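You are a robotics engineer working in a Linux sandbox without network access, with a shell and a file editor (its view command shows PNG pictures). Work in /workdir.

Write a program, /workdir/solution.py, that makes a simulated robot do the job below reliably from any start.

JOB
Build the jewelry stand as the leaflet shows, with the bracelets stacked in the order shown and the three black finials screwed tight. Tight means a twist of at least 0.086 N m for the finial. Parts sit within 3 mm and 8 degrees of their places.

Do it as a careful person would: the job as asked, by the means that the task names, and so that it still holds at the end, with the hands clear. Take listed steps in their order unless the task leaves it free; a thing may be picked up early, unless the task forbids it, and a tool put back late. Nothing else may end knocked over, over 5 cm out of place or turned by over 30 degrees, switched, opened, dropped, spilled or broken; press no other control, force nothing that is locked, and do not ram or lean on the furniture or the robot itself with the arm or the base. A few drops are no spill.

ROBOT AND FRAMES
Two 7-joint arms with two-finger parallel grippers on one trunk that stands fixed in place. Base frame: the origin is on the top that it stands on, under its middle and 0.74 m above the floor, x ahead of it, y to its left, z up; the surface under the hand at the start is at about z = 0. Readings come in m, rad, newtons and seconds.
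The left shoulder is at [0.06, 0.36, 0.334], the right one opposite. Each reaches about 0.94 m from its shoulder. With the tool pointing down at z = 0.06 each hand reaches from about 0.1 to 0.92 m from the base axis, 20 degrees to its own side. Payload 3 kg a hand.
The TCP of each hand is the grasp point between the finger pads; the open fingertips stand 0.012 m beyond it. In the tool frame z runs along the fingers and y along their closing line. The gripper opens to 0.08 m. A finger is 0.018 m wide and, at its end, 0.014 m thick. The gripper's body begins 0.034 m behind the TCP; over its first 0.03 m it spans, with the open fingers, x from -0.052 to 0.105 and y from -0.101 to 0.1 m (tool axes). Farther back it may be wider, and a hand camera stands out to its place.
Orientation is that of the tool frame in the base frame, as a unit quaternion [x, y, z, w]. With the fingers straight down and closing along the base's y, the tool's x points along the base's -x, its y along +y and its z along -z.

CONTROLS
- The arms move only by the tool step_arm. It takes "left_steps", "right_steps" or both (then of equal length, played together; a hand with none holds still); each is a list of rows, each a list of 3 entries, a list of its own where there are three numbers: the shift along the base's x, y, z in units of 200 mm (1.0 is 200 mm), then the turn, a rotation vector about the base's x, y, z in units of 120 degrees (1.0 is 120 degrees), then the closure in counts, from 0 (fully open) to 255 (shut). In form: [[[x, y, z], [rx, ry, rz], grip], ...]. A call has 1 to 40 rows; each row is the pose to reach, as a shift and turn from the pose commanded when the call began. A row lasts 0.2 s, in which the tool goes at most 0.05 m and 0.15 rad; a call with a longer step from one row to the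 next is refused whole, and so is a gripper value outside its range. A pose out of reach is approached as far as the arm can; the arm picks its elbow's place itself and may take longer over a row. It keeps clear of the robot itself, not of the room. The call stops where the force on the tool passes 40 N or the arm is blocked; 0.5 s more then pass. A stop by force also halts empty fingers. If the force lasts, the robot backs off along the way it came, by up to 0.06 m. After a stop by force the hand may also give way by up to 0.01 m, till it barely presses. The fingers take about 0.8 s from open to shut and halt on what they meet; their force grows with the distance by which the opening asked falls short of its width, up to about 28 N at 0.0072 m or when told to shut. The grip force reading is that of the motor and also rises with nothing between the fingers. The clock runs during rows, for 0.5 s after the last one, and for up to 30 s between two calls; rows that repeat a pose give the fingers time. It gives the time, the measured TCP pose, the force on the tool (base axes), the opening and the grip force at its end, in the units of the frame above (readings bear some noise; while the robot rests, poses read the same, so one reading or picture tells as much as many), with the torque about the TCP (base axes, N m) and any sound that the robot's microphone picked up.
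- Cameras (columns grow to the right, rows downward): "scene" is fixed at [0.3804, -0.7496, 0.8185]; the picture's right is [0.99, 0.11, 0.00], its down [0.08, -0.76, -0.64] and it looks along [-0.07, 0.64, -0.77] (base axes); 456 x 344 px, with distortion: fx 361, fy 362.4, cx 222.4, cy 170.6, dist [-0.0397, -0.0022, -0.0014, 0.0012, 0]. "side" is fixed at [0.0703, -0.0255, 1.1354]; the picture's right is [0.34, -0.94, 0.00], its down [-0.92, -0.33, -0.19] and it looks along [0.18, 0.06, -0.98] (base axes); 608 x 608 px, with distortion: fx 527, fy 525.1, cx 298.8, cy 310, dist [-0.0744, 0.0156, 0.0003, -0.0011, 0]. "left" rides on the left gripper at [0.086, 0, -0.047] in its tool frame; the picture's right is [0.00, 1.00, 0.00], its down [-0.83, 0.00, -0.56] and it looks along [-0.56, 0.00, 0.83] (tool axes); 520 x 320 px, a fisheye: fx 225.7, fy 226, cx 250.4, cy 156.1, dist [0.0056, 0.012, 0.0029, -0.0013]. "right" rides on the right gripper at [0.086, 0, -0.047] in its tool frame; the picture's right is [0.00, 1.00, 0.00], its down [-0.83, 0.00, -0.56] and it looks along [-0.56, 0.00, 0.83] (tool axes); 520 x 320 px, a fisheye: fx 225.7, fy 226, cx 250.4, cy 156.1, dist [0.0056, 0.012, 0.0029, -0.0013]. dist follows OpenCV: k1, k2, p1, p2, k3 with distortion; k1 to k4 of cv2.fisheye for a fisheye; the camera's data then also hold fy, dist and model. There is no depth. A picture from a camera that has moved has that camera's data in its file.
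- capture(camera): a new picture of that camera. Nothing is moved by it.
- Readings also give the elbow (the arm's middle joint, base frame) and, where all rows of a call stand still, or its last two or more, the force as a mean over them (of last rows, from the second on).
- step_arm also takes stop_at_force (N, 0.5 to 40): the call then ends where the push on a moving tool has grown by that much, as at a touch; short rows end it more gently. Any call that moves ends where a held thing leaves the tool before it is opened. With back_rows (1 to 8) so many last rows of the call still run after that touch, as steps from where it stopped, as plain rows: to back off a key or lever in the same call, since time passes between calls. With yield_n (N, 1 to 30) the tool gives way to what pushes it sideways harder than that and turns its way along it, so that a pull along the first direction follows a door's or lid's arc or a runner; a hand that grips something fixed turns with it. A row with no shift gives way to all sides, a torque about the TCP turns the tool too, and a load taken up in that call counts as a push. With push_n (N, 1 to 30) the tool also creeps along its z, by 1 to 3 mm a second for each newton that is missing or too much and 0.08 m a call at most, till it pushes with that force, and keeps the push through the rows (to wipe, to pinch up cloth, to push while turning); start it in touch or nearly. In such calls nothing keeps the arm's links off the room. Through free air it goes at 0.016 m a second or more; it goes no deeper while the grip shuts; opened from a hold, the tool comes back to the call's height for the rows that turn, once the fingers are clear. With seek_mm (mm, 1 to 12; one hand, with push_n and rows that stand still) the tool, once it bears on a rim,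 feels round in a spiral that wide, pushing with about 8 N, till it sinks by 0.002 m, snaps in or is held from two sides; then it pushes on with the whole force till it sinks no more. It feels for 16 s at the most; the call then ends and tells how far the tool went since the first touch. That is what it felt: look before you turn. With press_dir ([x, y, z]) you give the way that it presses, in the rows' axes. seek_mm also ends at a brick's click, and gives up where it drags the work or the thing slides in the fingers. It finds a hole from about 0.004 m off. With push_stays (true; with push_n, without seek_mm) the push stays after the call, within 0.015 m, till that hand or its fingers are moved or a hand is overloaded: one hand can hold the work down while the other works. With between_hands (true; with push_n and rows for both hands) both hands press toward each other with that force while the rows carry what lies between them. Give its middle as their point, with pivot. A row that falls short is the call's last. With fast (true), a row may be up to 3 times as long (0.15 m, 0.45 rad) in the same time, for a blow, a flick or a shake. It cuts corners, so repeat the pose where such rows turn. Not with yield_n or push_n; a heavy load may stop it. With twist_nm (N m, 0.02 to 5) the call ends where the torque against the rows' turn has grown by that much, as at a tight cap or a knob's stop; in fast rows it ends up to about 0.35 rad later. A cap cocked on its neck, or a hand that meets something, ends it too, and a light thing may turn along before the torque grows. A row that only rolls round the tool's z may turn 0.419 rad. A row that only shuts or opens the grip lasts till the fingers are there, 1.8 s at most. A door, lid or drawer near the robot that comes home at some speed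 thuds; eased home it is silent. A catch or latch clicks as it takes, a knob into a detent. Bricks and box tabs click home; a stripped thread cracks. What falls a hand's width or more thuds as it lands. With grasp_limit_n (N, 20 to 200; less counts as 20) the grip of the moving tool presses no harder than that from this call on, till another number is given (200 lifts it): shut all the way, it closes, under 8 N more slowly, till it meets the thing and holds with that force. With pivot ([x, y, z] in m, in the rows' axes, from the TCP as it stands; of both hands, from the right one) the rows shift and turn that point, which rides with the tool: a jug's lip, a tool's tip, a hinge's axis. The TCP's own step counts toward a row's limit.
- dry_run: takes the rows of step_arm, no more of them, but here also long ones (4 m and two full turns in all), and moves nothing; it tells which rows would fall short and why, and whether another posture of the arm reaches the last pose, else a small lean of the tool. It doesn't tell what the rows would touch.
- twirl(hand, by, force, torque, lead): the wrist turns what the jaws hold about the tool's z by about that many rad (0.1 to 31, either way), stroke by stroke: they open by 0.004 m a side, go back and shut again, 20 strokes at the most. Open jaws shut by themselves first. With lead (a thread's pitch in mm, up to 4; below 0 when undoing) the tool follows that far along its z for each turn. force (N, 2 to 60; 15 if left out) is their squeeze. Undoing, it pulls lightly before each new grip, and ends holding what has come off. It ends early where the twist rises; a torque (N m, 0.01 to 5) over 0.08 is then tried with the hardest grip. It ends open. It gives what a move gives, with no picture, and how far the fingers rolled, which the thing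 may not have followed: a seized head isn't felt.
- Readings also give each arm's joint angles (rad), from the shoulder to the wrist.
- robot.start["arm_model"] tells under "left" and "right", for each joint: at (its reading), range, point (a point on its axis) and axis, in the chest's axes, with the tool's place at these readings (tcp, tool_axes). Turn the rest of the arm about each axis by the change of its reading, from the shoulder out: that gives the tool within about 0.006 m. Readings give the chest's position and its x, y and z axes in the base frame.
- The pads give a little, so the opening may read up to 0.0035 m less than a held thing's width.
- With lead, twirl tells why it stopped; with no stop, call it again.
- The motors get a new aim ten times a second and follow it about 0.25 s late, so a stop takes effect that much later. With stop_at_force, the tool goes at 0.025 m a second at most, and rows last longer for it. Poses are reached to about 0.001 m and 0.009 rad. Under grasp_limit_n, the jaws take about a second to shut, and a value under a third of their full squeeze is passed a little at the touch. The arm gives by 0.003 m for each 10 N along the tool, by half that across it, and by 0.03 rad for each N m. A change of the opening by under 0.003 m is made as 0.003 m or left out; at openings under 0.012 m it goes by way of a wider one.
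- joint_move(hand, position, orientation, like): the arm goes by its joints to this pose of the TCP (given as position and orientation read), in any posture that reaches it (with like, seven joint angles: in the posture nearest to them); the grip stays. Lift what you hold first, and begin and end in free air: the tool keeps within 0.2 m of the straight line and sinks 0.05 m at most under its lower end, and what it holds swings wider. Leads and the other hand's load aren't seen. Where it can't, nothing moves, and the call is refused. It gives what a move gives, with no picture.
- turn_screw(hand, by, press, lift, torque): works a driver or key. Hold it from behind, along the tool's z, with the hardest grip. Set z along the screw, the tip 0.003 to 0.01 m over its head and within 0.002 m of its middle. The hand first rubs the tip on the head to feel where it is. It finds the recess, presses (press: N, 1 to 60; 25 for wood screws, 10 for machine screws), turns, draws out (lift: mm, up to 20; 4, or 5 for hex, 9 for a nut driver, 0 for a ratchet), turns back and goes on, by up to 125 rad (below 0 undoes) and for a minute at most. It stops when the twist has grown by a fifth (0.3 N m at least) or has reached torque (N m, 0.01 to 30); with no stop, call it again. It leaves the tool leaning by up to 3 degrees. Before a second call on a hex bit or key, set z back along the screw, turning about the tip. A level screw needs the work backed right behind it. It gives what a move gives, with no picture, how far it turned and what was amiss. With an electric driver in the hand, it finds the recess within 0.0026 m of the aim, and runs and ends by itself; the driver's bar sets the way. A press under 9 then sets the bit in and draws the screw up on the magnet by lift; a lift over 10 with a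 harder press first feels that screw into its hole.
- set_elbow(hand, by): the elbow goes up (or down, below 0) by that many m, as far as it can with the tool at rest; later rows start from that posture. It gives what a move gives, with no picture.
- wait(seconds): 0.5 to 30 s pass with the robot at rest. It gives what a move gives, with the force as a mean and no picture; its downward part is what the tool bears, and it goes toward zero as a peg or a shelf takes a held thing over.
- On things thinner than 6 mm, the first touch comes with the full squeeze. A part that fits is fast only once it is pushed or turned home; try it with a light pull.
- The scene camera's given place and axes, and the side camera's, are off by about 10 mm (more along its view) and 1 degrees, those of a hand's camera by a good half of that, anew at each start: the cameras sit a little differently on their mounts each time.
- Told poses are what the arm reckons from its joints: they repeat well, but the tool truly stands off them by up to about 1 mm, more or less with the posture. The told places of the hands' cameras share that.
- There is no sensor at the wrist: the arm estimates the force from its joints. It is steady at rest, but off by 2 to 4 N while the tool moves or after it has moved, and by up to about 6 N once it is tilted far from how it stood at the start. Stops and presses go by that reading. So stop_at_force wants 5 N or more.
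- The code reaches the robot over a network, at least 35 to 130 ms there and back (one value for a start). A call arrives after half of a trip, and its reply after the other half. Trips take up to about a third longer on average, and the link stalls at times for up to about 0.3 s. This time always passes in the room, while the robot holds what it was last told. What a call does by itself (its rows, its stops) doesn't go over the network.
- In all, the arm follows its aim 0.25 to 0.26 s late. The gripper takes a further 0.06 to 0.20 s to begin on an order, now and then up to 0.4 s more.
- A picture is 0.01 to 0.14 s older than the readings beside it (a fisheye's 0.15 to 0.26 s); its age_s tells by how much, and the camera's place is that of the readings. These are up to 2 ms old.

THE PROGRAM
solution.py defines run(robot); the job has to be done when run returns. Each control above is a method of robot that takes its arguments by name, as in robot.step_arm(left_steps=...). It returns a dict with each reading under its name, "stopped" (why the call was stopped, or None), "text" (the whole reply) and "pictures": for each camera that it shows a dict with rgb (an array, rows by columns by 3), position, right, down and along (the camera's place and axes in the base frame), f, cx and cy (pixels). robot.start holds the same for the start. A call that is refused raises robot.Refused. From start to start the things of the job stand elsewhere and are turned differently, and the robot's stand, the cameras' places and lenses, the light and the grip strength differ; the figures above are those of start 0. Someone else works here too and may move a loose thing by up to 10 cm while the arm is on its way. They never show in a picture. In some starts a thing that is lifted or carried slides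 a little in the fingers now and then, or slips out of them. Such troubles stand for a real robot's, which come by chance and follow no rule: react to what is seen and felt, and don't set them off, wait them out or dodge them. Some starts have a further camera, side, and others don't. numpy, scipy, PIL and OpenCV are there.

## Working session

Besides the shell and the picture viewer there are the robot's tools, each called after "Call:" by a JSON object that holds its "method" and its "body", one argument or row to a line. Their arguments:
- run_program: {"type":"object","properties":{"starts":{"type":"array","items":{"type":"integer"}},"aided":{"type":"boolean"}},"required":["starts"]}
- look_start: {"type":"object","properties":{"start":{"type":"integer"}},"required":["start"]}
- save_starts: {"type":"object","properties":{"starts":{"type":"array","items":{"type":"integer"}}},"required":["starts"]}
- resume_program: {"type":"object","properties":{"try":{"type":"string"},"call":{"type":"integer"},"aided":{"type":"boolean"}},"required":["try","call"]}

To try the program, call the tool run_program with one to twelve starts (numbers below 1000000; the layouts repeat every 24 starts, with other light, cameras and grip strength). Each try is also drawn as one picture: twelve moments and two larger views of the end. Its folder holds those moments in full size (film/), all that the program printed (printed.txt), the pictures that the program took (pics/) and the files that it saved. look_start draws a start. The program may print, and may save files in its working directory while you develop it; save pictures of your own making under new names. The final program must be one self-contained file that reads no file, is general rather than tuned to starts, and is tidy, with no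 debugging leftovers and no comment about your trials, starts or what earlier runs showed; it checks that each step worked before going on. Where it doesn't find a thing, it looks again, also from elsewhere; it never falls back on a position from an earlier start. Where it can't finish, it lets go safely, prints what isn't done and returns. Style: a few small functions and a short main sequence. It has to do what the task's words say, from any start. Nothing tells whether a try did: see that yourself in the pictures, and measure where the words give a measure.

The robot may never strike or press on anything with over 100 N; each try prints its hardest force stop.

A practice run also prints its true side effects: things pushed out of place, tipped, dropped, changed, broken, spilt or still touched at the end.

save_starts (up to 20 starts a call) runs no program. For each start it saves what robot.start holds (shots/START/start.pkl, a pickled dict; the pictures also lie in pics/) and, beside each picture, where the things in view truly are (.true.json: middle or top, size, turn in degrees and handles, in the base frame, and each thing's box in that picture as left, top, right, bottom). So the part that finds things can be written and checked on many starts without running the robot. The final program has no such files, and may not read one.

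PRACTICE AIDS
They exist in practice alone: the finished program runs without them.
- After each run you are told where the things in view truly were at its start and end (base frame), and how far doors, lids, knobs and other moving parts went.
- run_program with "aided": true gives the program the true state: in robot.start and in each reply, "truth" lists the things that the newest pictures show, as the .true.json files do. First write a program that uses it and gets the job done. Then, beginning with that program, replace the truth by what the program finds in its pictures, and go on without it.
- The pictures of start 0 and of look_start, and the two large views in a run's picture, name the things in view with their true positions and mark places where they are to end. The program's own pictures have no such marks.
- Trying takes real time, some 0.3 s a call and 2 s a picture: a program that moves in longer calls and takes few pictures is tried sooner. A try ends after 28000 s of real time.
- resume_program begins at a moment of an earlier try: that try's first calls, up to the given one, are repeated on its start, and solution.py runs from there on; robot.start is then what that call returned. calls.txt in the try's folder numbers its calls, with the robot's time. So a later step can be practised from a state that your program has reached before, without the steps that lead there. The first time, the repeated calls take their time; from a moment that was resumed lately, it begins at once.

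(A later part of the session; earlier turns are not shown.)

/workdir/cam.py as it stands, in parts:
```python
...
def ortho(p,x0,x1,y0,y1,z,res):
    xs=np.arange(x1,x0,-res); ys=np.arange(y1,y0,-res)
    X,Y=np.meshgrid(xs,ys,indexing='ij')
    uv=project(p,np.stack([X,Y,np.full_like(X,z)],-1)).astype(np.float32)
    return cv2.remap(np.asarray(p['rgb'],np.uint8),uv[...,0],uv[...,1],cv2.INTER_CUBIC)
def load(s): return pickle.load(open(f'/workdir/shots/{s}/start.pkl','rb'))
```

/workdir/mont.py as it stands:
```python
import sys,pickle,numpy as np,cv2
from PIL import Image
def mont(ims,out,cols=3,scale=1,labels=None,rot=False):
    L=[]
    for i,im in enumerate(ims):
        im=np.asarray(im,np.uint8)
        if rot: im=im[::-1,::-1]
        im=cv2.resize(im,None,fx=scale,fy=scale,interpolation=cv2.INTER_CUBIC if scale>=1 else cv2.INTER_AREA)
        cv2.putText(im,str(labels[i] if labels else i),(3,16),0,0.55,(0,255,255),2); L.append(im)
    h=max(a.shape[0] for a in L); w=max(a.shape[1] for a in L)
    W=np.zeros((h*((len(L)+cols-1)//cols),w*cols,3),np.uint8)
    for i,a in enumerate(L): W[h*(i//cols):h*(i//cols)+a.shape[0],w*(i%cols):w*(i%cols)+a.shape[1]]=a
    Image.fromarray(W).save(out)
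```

Call:
{"method": "run_program", "body": {
  "starts": [24,25,27,30,32,34],
  "aided": true
}}

```text
start 24: the program ran to its end; ended at 10 s after 10 calls; force stops 0; side effects: none; picture: runs/005_start24/film.png
truly, at the start (base frame, m): marble base middle [0.346, -0.05, 0.026], turned -90.0 degrees; bracelet column middle [0.404, -0.26, 0.042], turned -34.0 degrees; resin bracelet middle [0.218, -0.394, 0.014], turned 129.0 degrees; resin bracelet middle [0.198, -0.276, 0.012], turned 176.0 degrees; resin bracelet middle [0.479, -0.406, 0.014], turned -68.0 degrees; ring cone middle [0.399, 0.16, 0.035], turned -177.0 degrees; ring cone middle [0.447, -0.054, 0.035], turned 84.0 degrees; earring cup middle [0.464, -0.125, 0.015], turned -90.0 degrees; tall brass post middle [0.441, 0.205, 0.111], turned -90.0 degrees; necklace bar middle [0.306, 0.36, 0.01], turned 42.0 degrees; medium brass post middle [0.441, 0.26, 0.091], turned -90.0 degrees; necklace bar middle [0.384, 0.299, 0.015], turned -84.0 degrees; short brass post middle [0.441, 0.15, 0.071], turned -90.0 degrees; necklace bar middle [0.197, -0.013, 0.013], turned 62.0 degrees; finial middle [0.213, 0.393, 0.012], turned 94.0 degrees; finial middle [0.209, 0.218, 0.016], turned -105.0 degrees
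truly, at the end (base frame, m): marble base middle [0.346, -0.05, 0.026], turned -90.0 degrees; bracelet column middle [0.404, -0.26, 0.042], turned -34.0 degrees; resin bracelet middle [0.218, -0.394, 0.014], turned 129.0 degrees; resin bracelet middle [0.198, -0.276, 0.012], turned 176.0 degrees; resin bracelet middle [0.479, -0.406, 0.014], turned -68.0 degrees; ring cone middle [0.399, 0.16, 0.035], turned -177.0 degrees; ring cone middle [0.447, -0.054, 0.035], turned 84.0 degrees; earring cup middle [0.464, -0.125, 0.015], turned -90.0 degrees; tall brass post middle [0.441, 0.205, 0.111], turned -90.0 degrees; necklace bar middle [0.306, 0.36, 0.01], turned 42.0 degrees; medium brass post middle [0.441, 0.26, 0.091], turned -90.0 degrees; necklace bar middle [0.384, 0.299, 0.015], turned -84.0 degrees; short brass post middle [0.441, 0.15, 0.071], turned -90.0 degrees; necklace bar middle [0.197, -0.013, 0.013], turned 62.0 degrees; finial middle [0.213, 0.393, 0.012], turned 94.0 degrees; finial middle [0.209, 0.218, 0.016], turned -105.0 degrees

start 25: the program ran to its end; ended at 10 s after 10 calls; force stops 0; side effects: none; picture: runs/005_start25/film.png
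truly, at the start (base frame, m): marble base middle [0.346, -0.05, 0.026], turned -90.0 degrees; bracelet column middle [0.46, -0.202, 0.042], turned 9.0 degrees; resin bracelet middle [0.211, -0.428, 0.012], turned -135.0 degrees; resin bracelet middle [0.237, -0.282, 0.014], turned -153.0 degrees; resin bracelet middle [0.357, -0.411, 0.014], turned -35.0 degrees; ring cone middle [0.479, 0.069, 0.035], turned -19.0 degrees; ring cone middle [0.374, -0.254, 0.035], turned 9.0 degrees; earring cup middle [0.464, -0.125, 0.015], turned -90.0 degrees; tall brass post middle [0.441, 0.205, 0.111], turned -90.0 degrees; necklace bar middle [0.466, 0.353, 0.015], turned -100.0 degrees; medium brass post middle [0.441, 0.26, 0.091], turned -90.0 degrees; necklace bar middle [0.187, 0.341, 0.009], turned 81.0 degrees; short brass post middle [0.441, 0.15, 0.071], turned -90.0 degrees; necklace bar middle [0.198, 0.007, 0.012], turned -108.0 degrees; finial middle [0.257, 0.198, 0.018], turned 93.0 degrees; finial middle [0.332, 0.395, 0.012], turned 177.0 degrees
truly, at the end (base frame, m): marble base middle [0.346, -0.05, 0.026], turned -90.0 degrees; bracelet column middle [0.46, -0.202, 0.042], turned 9.0 degrees; resin bracelet middle [0.211, -0.428, 0.012], turned -135.0 degrees; resin bracelet middle [0.237, -0.282, 0.014], turned -153.0 degrees; resin bracelet middle [0.357, -0.411, 0.014], turned -35.0 degrees; ring cone middle [0.479, 0.069, 0.035], turned -19.0 degrees; ring cone middle [0.374, -0.254, 0.035], turned 9.0 degrees; earring cup middle [0.464, -0.125, 0.015], turned -90.0 degrees; tall brass post middle [0.441, 0.205, 0.111], turned -90.0 degrees; necklace bar middle [0.466, 0.353, 0.015], turned -100.0 degrees; medium brass post middle [0.441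, 0.26, 0.091], turned -90.0 degrees; necklace bar middle [0.187, 0.341, 0.009], turned 81.0 degrees; short brass post middle [0.441, 0.15, 0.071], turned -90.0 degrees; necklace bar middle [0.198, 0.007, 0.012], turned -108.0 degrees; finial middle [0.257, 0.198, 0.018], turned 93.0 degrees; finial middle [0.332, 0.395, 0.012], turned 177.0 degrees

start 27: the program ran to its end; ended at 10 s after 10 calls; force stops 0; side effects: none; picture: runs/005_start27/film.png
truly, at the start (base frame, m): marble base middle [0.3, 0.041, 0.026], turned -76.0 degrees; bracelet column middle [0.394, -0.161, 0.042], turned 121.0 degrees; resin bracelet middle [0.181, -0.235, 0.011], turned -59.0 degrees; resin bracelet middle [0.286, -0.165, 0.014], turned -90.0 degrees; resin bracelet middle [0.337, -0.376, 0.012], turned -96.0 degrees; ring cone middle [0.473, 0.143, 0.035], turned -136.0 degrees; ring cone middle [0.46, 0.064, 0.035], turned -112.0 degrees; earring cup middle [0.464, -0.025, 0.015], turned -90.0 degrees; tall brass post middle [0.441, 0.305, 0.111], turned -90.0 degrees; necklace bar middle [0.329, 0.485, 0.013], turned -64.0 degrees; medium brass post middle [0.441, 0.36, 0.091], turned -90.0 degrees; necklace bar middle [0.339, 0.294, 0.023], turned 134.0 degrees; short brass post middle [0.441, 0.25, 0.071], turned -90.0 degrees; necklace bar middle [0.199, 0.263, 0.009], turned -86.0 degrees; finial middle [0.409, 0.437, 0.018], turned 40.0 degrees; finial middle [0.461, 0.442, 0.018], turned -85.0 degrees
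truly, at the end (base frame, m): marble base middle [0.3, 0.041, 0.026], turned -76.0 degrees; bracelet column middle [0.394, -0.161, 0.042], turned 121.0 degrees; resin bracelet middle [0.181, -0.235, 0.011], turned -59.0 degrees; resin bracelet middle [0.286, -0.165, 0.014], turned -90.0 degrees; resin bracelet middle [0.337, -0.376, 0.012], turned -96.0 degrees; ring cone middle [0.473, 0.143, 0.035], turned -136.0 degrees; ring cone middle [0.46, 0.064, 0.035], turned -112.0 degrees; earring cup middle [0.464, -0.025, 0.015], turned -90.0 degrees; tall brass post middle [0.441, 0.305, 0.111], turned -90.0 degrees; necklace bar middle [0.329, 0.485, 0.013], turned -64.0 degrees; medium brass post middle [0.441, 0.36, 0.091], turned -90.0 degrees; necklace bar middle [0.339, 0.294, 0.023], turned 134.0 degrees; short brass post middle [0.441, 0.25, 0.071], turned -90.0 degrees; necklace bar middle [0.199, 0.263, 0.009], turned -86.0 degrees; finial middle [0.409, 0.437, 0.018], turned 40.0 degrees; finial middle [0.461, 0.442, 0.018], turned -85.0 degrees

start 30: the program ran to its end; ended at 10 s after 10 calls; force stops 0; side effects: none; picture: runs/005_start30/film.png
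truly, at the start (base frame, m): marble base middle [0.252, 0.108, 0.026], turned 90.0 degrees; bracelet column middle [0.407, -0.121, 0.042], turned 178.0 degrees; resin bracelet middle [0.236, -0.23, 0.014], turned -90.0 degrees; resin bracelet middle [0.11, -0.215, 0.008], turned -92.0 degrees; resin bracelet middle [0.332, -0.221, 0.014], turned -173.0 degrees; ring cone middle [0.43, 0.252, 0.035], turned 11.0 degrees; ring cone middle [0.302, -0.11, 0.035], turned 166.0 degrees; earring cup middle [0.389, -0.001, 0.015], turned -122.0 degrees; tall brass post middle [0.391, 0.355, 0.111], turned -90.0 degrees; necklace bar middle [0.301, 0.551, 0.009], turned -178.0 degrees; medium brass post middle [0.391, 0.41, 0.091], turned -90.0 degrees; necklace bar middle [0.296, 0.362, 0.021], turned 31.0 degrees; short brass post middle [0.391, 0.3, 0.071], turned -90.0 degrees; necklace bar middle [0.461, 0.463, 0.009], turned -98.0 degrees; finial middle [0.193, 0.55, 0.012], turned 11.0 degrees; finial middle [0.379, 0.472, 0.018], turned -80.0 degrees
truly, at the end (base frame, m): marble base middle [0.252, 0.108, 0.026], turned 90.0 degrees; bracelet column middle [0.407, -0.121, 0.042], turned 178.0 degrees; resin bracelet middle [0.236, -0.23, 0.014], turned -90.0 degrees; resin bracelet middle [0.11, -0.215, 0.008], turned -92.0 degrees; resin bracelet middle [0.332, -0.221, 0.014], turned -173.0 degrees; ring cone middle [0.43, 0.252, 0.035], turned 11.0 degrees; ring cone middle [0.302, -0.11, 0.035], turned 166.0 degrees; earring cup middle [0.389, -0.001, 0.015], turned -122.0 degrees; tall brass post middle [0.391, 0.355, 0.111], turned -90.0 degrees; necklace bar middle [0.301, 0.551, 0.009], turned -178.0 degrees; medium brass post middle [0.391, 0.41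, 0.091], turned -90.0 degrees; necklace bar middle [0.296, 0.362, 0.021], turned 31.0 degrees; short brass post middle [0.391, 0.3, 0.071], turned -90.0 degrees; necklace bar middle [0.461, 0.463, 0.009], turned -98.0 degrees; finial middle [0.193, 0.55, 0.012], turned 11.0 degrees; finial middle [0.379, 0.472, 0.018], turned -80.0 degrees

start 32: the program ran to its end; ended at 10 s after 10 calls; force stops 0; side effects: none; picture: runs/005_start32/film.png
truly, at the start (base frame, m): marble base middle [0.268, 0.204, 0.026], turned -102.0 degrees; bracelet column middle [0.402, -0.01, 0.042], turned 86.0 degrees; resin bracelet middle [0.081, -0.159, 0.008], turned 117.0 degrees; resin bracelet middle [0.205, -0.012, 0.014], turned -171.0 degrees; resin bracelet middle [0.283, -0.119, 0.014], turned -21.0 degrees; ring cone middle [0.416, 0.354, 0.035], turned 109.0 degrees; ring cone middle [0.396, 0.246, 0.035], turned -72.0 degrees; earring cup middle [0.416, 0.172, 0.015], turned 169.0 degrees; tall brass post middle [0.391, 0.455, 0.111], turned -90.0 degrees; necklace bar middle [0.445, 0.573, 0.015], turned -92.0 degrees; medium brass post middle [0.391, 0.51, 0.091], turned -90.0 degrees; necklace bar middle [0.267, 0.571, 0.015], turned 174.0 degrees; short brass post middle [0.391, 0.4, 0.071], turned -90.0 degrees; necklace bar middle [0.155, 0.49, 0.014], turned 25.0 degrees; finial middle [0.26, 0.642, 0.012], turned -116.0 degrees; finial middle [0.44, 0.487, 0.018], turned -3.0 degrees
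truly, at the end (base frame, m): marble base middle [0.268, 0.204, 0.026], turned -102.0 degrees; bracelet column middle [0.402, -0.01, 0.042], turned 86.0 degrees; resin bracelet middle [0.081, -0.159, 0.008], turned 117.0 degrees; resin bracelet middle [0.205, -0.012, 0.014], turned -171.0 degrees; resin bracelet middle [0.283, -0.119, 0.014], turned -21.0 degrees; ring cone middle [0.416, 0.354, 0.035], turned 109.0 degrees; ring cone middle [0.396, 0.246, 0.035], turned -72.0 degrees; earring cup middle [0.416, 0.172, 0.015], turned 169.0 degrees; tall brass post middle [0.391, 0.455, 0.111], turned -90.0 degrees; necklace bar middle [0.445, 0.573, 0.015], turned -92.0 degrees; medium brass post middle [0.391, 0.51, 0.091], turned -90.0 degrees; necklace bar middle [0.267, 0.571, 0.015], turned 174.0 degrees; short brass post middle [0.391, 0.4, 0.071], turned -90.0 degrees; necklace bar middle [0.155, 0.49, 0.014], turned 25.0 degrees; finial middle [0.26, 0.642, 0.012], turned -116.0 degrees; finial middle [0.44, 0.487, 0.018], turned -3.0 degrees

start 34: the program ran to its end; ended at 12 s after 10 calls; force stops 0; side effects: none; picture: runs/005_start34/film.png
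truly, at the start (base frame, m): marble base middle [0.243, -0.031, 0.026], turned 0.0 degrees; bracelet column middle [0.414, -0.319, 0.042], turned -96.0 degrees; resin bracelet middle [0.229, -0.454, 0.014], turned -90.0 degrees; resin bracelet middle [0.23, -0.339, 0.014], turned -90.0 degrees; resin bracelet middle [0.368, -0.511, 0.014], turned -136.0 degrees; ring cone middle [0.432, -0.05, 0.035], turned -176.0 degrees; ring cone middle [0.393, -0.133, 0.035], turned 78.0 degrees; earring cup middle [0.377, -0.233, 0.015], turned 18.0 degrees; tall brass post middle [0.386, 0.131, 0.111], turned -90.0 degrees; necklace bar middle [0.304, 0.274, 0.015], turned 87.0 degrees; medium brass post middle [0.386, 0.186, 0.091], turned -90.0 degrees; necklace bar middle [0.234, 0.32, 0.012], turned 67.0 degrees; short brass post middle [0.386, 0.076, 0.071], turned -90.0 degrees; necklace bar middle [0.347, 0.138, 0.015], turned -84.0 degrees; finial middle [0.372, 0.255, 0.018], turned 169.0 degrees; finial middle [0.188, 0.099, 0.018], turned 150.0 degrees
truly, at the end (base frame, m): marble base middle [0.243, -0.031, 0.026], turned 0.0 degrees; bracelet column middle [0.414, -0.319, 0.042], turned -96.0 degrees; resin bracelet middle [0.229, -0.454, 0.014], turned -90.0 degrees; resin bracelet middle [0.23, -0.339, 0.014], turned -90.0 degrees; resin bracelet middle [0.368, -0.511, 0.014], turned -136.0 degrees; ring cone middle [0.432, -0.05, 0.035], turned -176.0 degrees; ring cone middle [0.393, -0.133, 0.035], turned 78.0 degrees; earring cup middle [0.377, -0.233, 0.015], turned 18.0 degrees; tall brass post middle [0.386, 0.131, 0.111], turned -90.0 degrees; necklace bar middle [0.304, 0.274, 0.015], turned 87.0 degrees; medium brass post middle [0.386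, 0.186, 0.091], turned -90.0 degrees; necklace bar middle [0.234, 0.32, 0.012], turned 67.0 degrees; short brass post middle [0.386, 0.076, 0.071], turned -90.0 degrees; necklace bar middle [0.347, 0.138, 0.015], turned -84.0 degrees; finial middle [0.372, 0.255, 0.018], turned 169.0 degrees; finial middle [0.188, 0.099, 0.018], turned 150.0 degrees
```

```bash
cd /workdir; python3 -c "
from mont import *
L=[]
for s in (24,25,27,30,32,34):
    S=pickle.load(open(f'runs/005_start{s}/shots.pkl','rb')); L+=[S[0]['rgb'],S[1]['rgb']]
    print(s,[len(p['reply']['truth']) for p in S],[sum(t['name']=='finial' for t in p['reply']['truth']) for p in S])
mont(L,'v/a.png',4,0.92,rot=True)
"
```

```text
24 [16, 16, 16, 16] [2, 2, 2, 2]
25 [16, 16, 16, 16] [2, 2, 2, 2]
27 [16, 16, 16, 16] [2, 2, 2, 2]
30 [16, 16, 16, 16] [2, 2, 2, 2]
32 [16, 16, 16, 16] [2, 2, 2, 2]
34 [16, 16, 16, 16] [2, 2, 2, 2]
```

View /workdir/v/a.png

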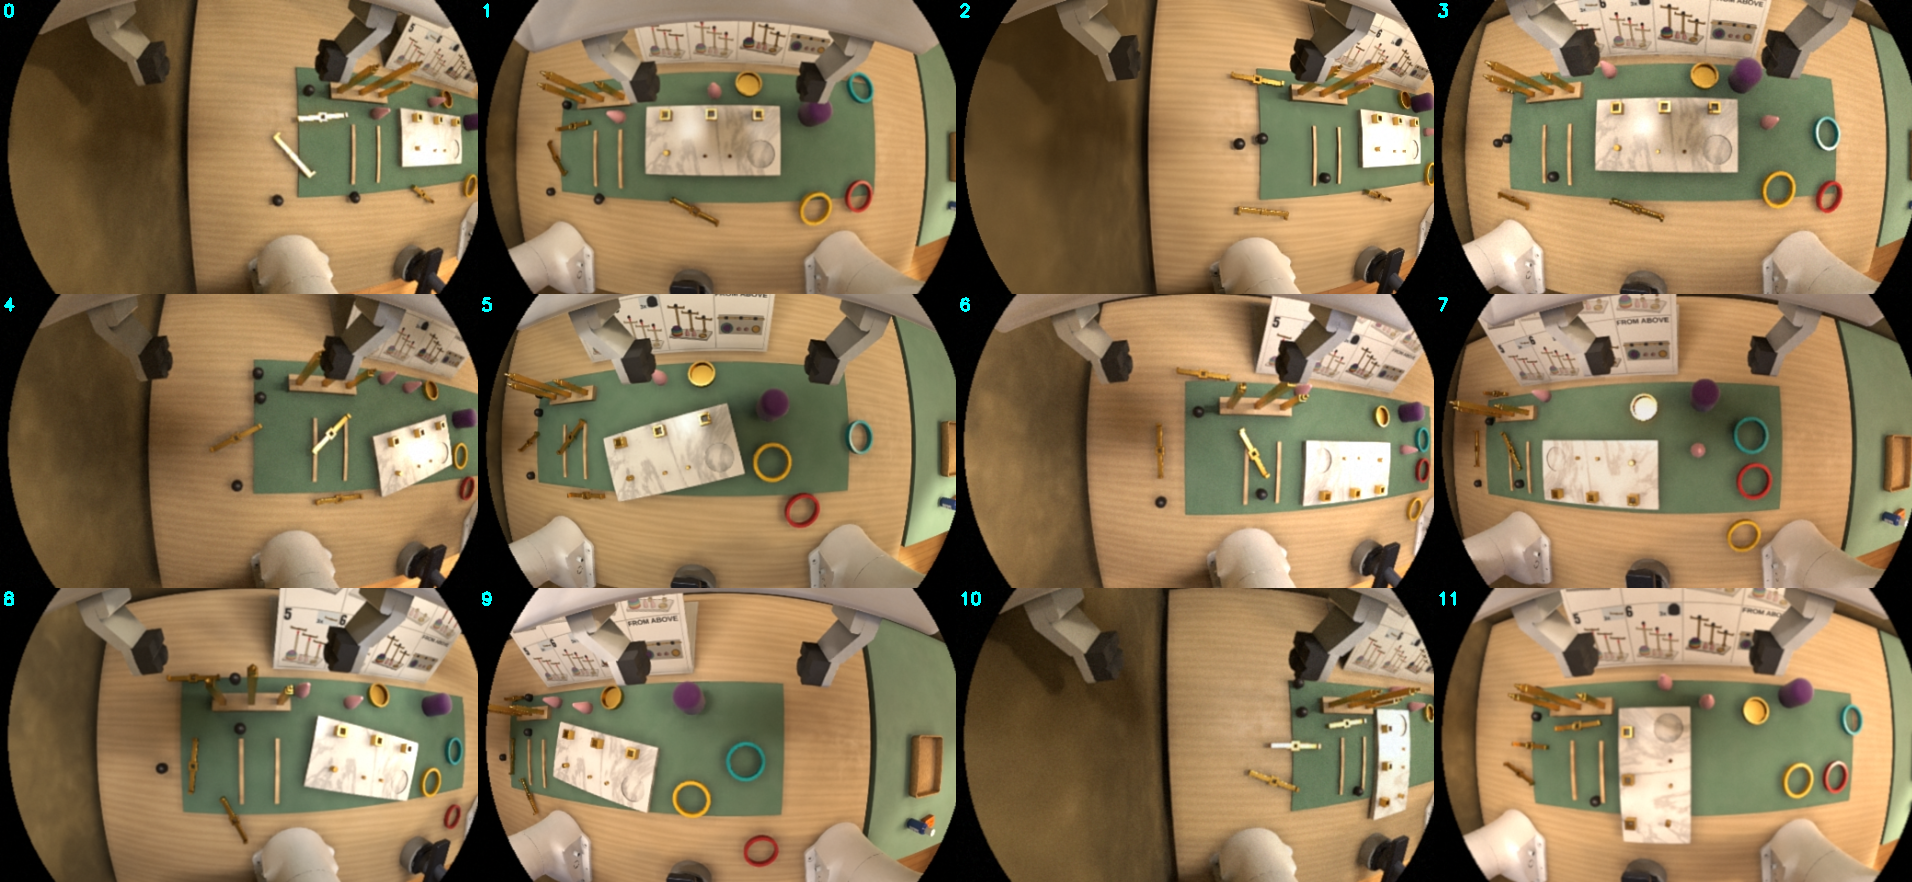

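```bash
cd /workdir; cat > t.py <<'E'
from fitbase import *
import io,contextlib
for s in range(0,24,4):
    d=pickle.load(open(f'shots/{s}/start.pkl','rb'))
    for h in('left','right'):
        p=d['pictures'][h]; R=Rot.from_quat(d[h+'_orientation']).as_matrix()
        print(R.T@(p['position']-d[h+'_position'])*1000,R.T@p['along']*1000,p['f'],p['cx'],p['cy'],end=' | ')
    print()
M=[];A=[]
for s in range(24):
    d=pickle.load(open(f'shots/{s}/start.pkl','rb'))
    for h in('left','right'):
        p=d['pictures'][h]; m_=d['arm_model'][h]; R=np.array(m_['tool_axes']).T; R2=Rot.from_quat(d[h+'_orientation']).as_matrix()
        M.append(np.r_[R.T@(p['position']-d[h+'_position']),R.T@p['along'],R2.T@p['along']]*1000)
print(np.mean(M,0),np.std(M,0))
# colour scatter
W=np.full((900,900,3),30,np.uint8); W2=W.copy()
for s in (24,25,27,30,32,34):
    for p in pickle.load(open(f'runs/005_start{s}/shots.pkl','rb')):
        from cam import ortho
        y0=[t for t in p['reply']['truth'] if t['name'].startswith('tall')][0]['centre']; c=p['position'][1]
        o=cv2.GaussianBlur(ortho(p,y0[0]-.27,y0[0]+.06,max(y0[1]-.7,c-.25),min(y0[1]+.22,c+.25),0.015,.0015).astype(np.float32),(0,0),.7)
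        g=cv2.morphologyEx(o,cv2.MORPH_GRADIENT,np.ones((3,3))).max(2); px=o[g<22]; l=np.log(px+8)
        a=l[:,0]-l[:,1]; b=l[:,1]-l[:,2]; 
        wood=np.median(np.c_[a,b,l[:,1]][(a>.1)&(a<.4)&(b>.2)&(b<.5)],0); mat=np.median(np.c_[a,b,l[:,1]][(a<-.05)&(b>.1)],0); print(s,p['cam'][0],wood,mat,end=';')
        W[np.clip(600-b*400,0,899).astype(int),np.clip(450+a*350,0,899).astype(int)]=px
        W2[np.clip(600-b*400,0,899).astype(int),np.clip((l[:,1]-2.7)*300,0,899).astype(int)]=px
    print()
for v in np.arange(-1,1.6,.25): W[min(899,int(600-v*400)),::6]=W2[min(899,int(600-v*400)),::6]=255 if v==0 else 120; W[::6,min(899,int(450+v*350))]=255 if v==0 else 120
for v in (3,3.5,4,4.5,5,5.5): W2[::6,int((v-2.7)*300)]=120
W[(W==30).all(2)]=W2[(W2==30).all(2)]=(90,90,130)
mont([W,W2],'v/a.png',2,.85)
E
python3 t.py
```

```text
[ 85.7  -0.2 -47.5] [-561.7    0.8  827.4] 225.7 250.4 156.1 | [ 85.2   -0.07 -47.  ] [-562.2     1.12  827.  ] 225.7 250.4 156.1 | 
[ 86.2   0.3 -47.6] [-562.7    0.5  826.6] 225.7 250.4 156.1 | [ 85.   -0.4 -47.1] [-562.    -0.3  827.2] 225.7 250.4 156.1 | 
[ 85.8   0.4 -47.8] [-563.3    0.3  826.3] 225.7 250.4 156.1 | [ 86.5  -0.8 -47.1] [-563.2    0.7  826.3] 225.7 250.4 156.1 | 
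[ 86.21   0.27 -47.17] [-560.45   -0.42  828.12] 225.7 250.4 156.1 | [ 85.8  -0.8 -47.3] [-561.    -0.6  827.9] 225.7 250.4 156.1 | 
[ 86.     0.43 -47.4 ] [-561.6    -0.48  827.4 ] 225.7 250.4 156.1 | [ 85.5  -0.8 -47.2] [-562.1   -1.2  827.1] 225.7 250.4 156.1 | 
[ 86.2  -0.4 -47.4] [-562.    -0.2  827.1] 225.7 250.4 156.1 | [ 85.1   0.3 -47.3] [-562.2   -0.2  827.1] 225.7 250.4 156.1 | 
[  85.82   -0.    -47.22 -562.31    0.3   826.94 -562.23    0.2   826.99] [0.5  0.46 0.25 0.72 0.72 0.49 0.82 0.89 0.56]
24 l [0.21 0.35 5.13] [-0.14  0.3   4.87];24 r [0.23 0.37 4.97] [-0.12  0.32  4.71];24 r [0.25 0.4  4.97] [-0.13  0.32  4.74];24 l [0.23 0.4  4.98] [-0.13  0.31  4.69];
25 l [0.22 0.34 5.2 ] [-0.13  0.29  4.95];25 r [0.23 0.35 5.16] [-0.12  0.29  4.84];25 r [0.24 0.36 5.18] [-0.13  0.28  4.95];25 l [0.26 0.4  4.84] [-0.11  0.3   4.65];
27 l [0.23 0.36 4.95] [-0.14  0.29  4.74];27 r [0.21 0.37 5.02] [-0.14  0.31  4.69];27 r [0.21 0.36 5.12] [-0.15  0.3   4.89];27 l [0.23 0.38 4.94] [-0.13  0.3   4.51];
30 l [0.23 0.33 5.11] [-0.13  0.25  4.91];30 r [0.27 0.38 5.06] [-0.09  0.3   4.75];30 r [0.26 0.35 5.12] [-0.1   0.3   4.86];30 l [0.23 0.33 5.18] [-0.12  0.26  4.73];
32 l [0.22 0.34 4.94] [-0.15  0.25  4.74];32 r [0.25 0.38 5.07] [-0.12  0.28  4.8 ];32 r [0.24 0.34 5.14] [-0.12  0.28  4.86];32 l [0.21 0.34 5.1 ] [-0.15  0.26  4.69];
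34 l [0.2  0.31 5.12] [-0.15  0.27  4.85];34 r [0.26 0.37 5.16] [-0.1   0.3   4.89];34 r [0.26 0.37 5.15] [-0.1   0.31  4.87];34 l [0.22 0.37 5.01] [-0.14  0.28  4.77];
```

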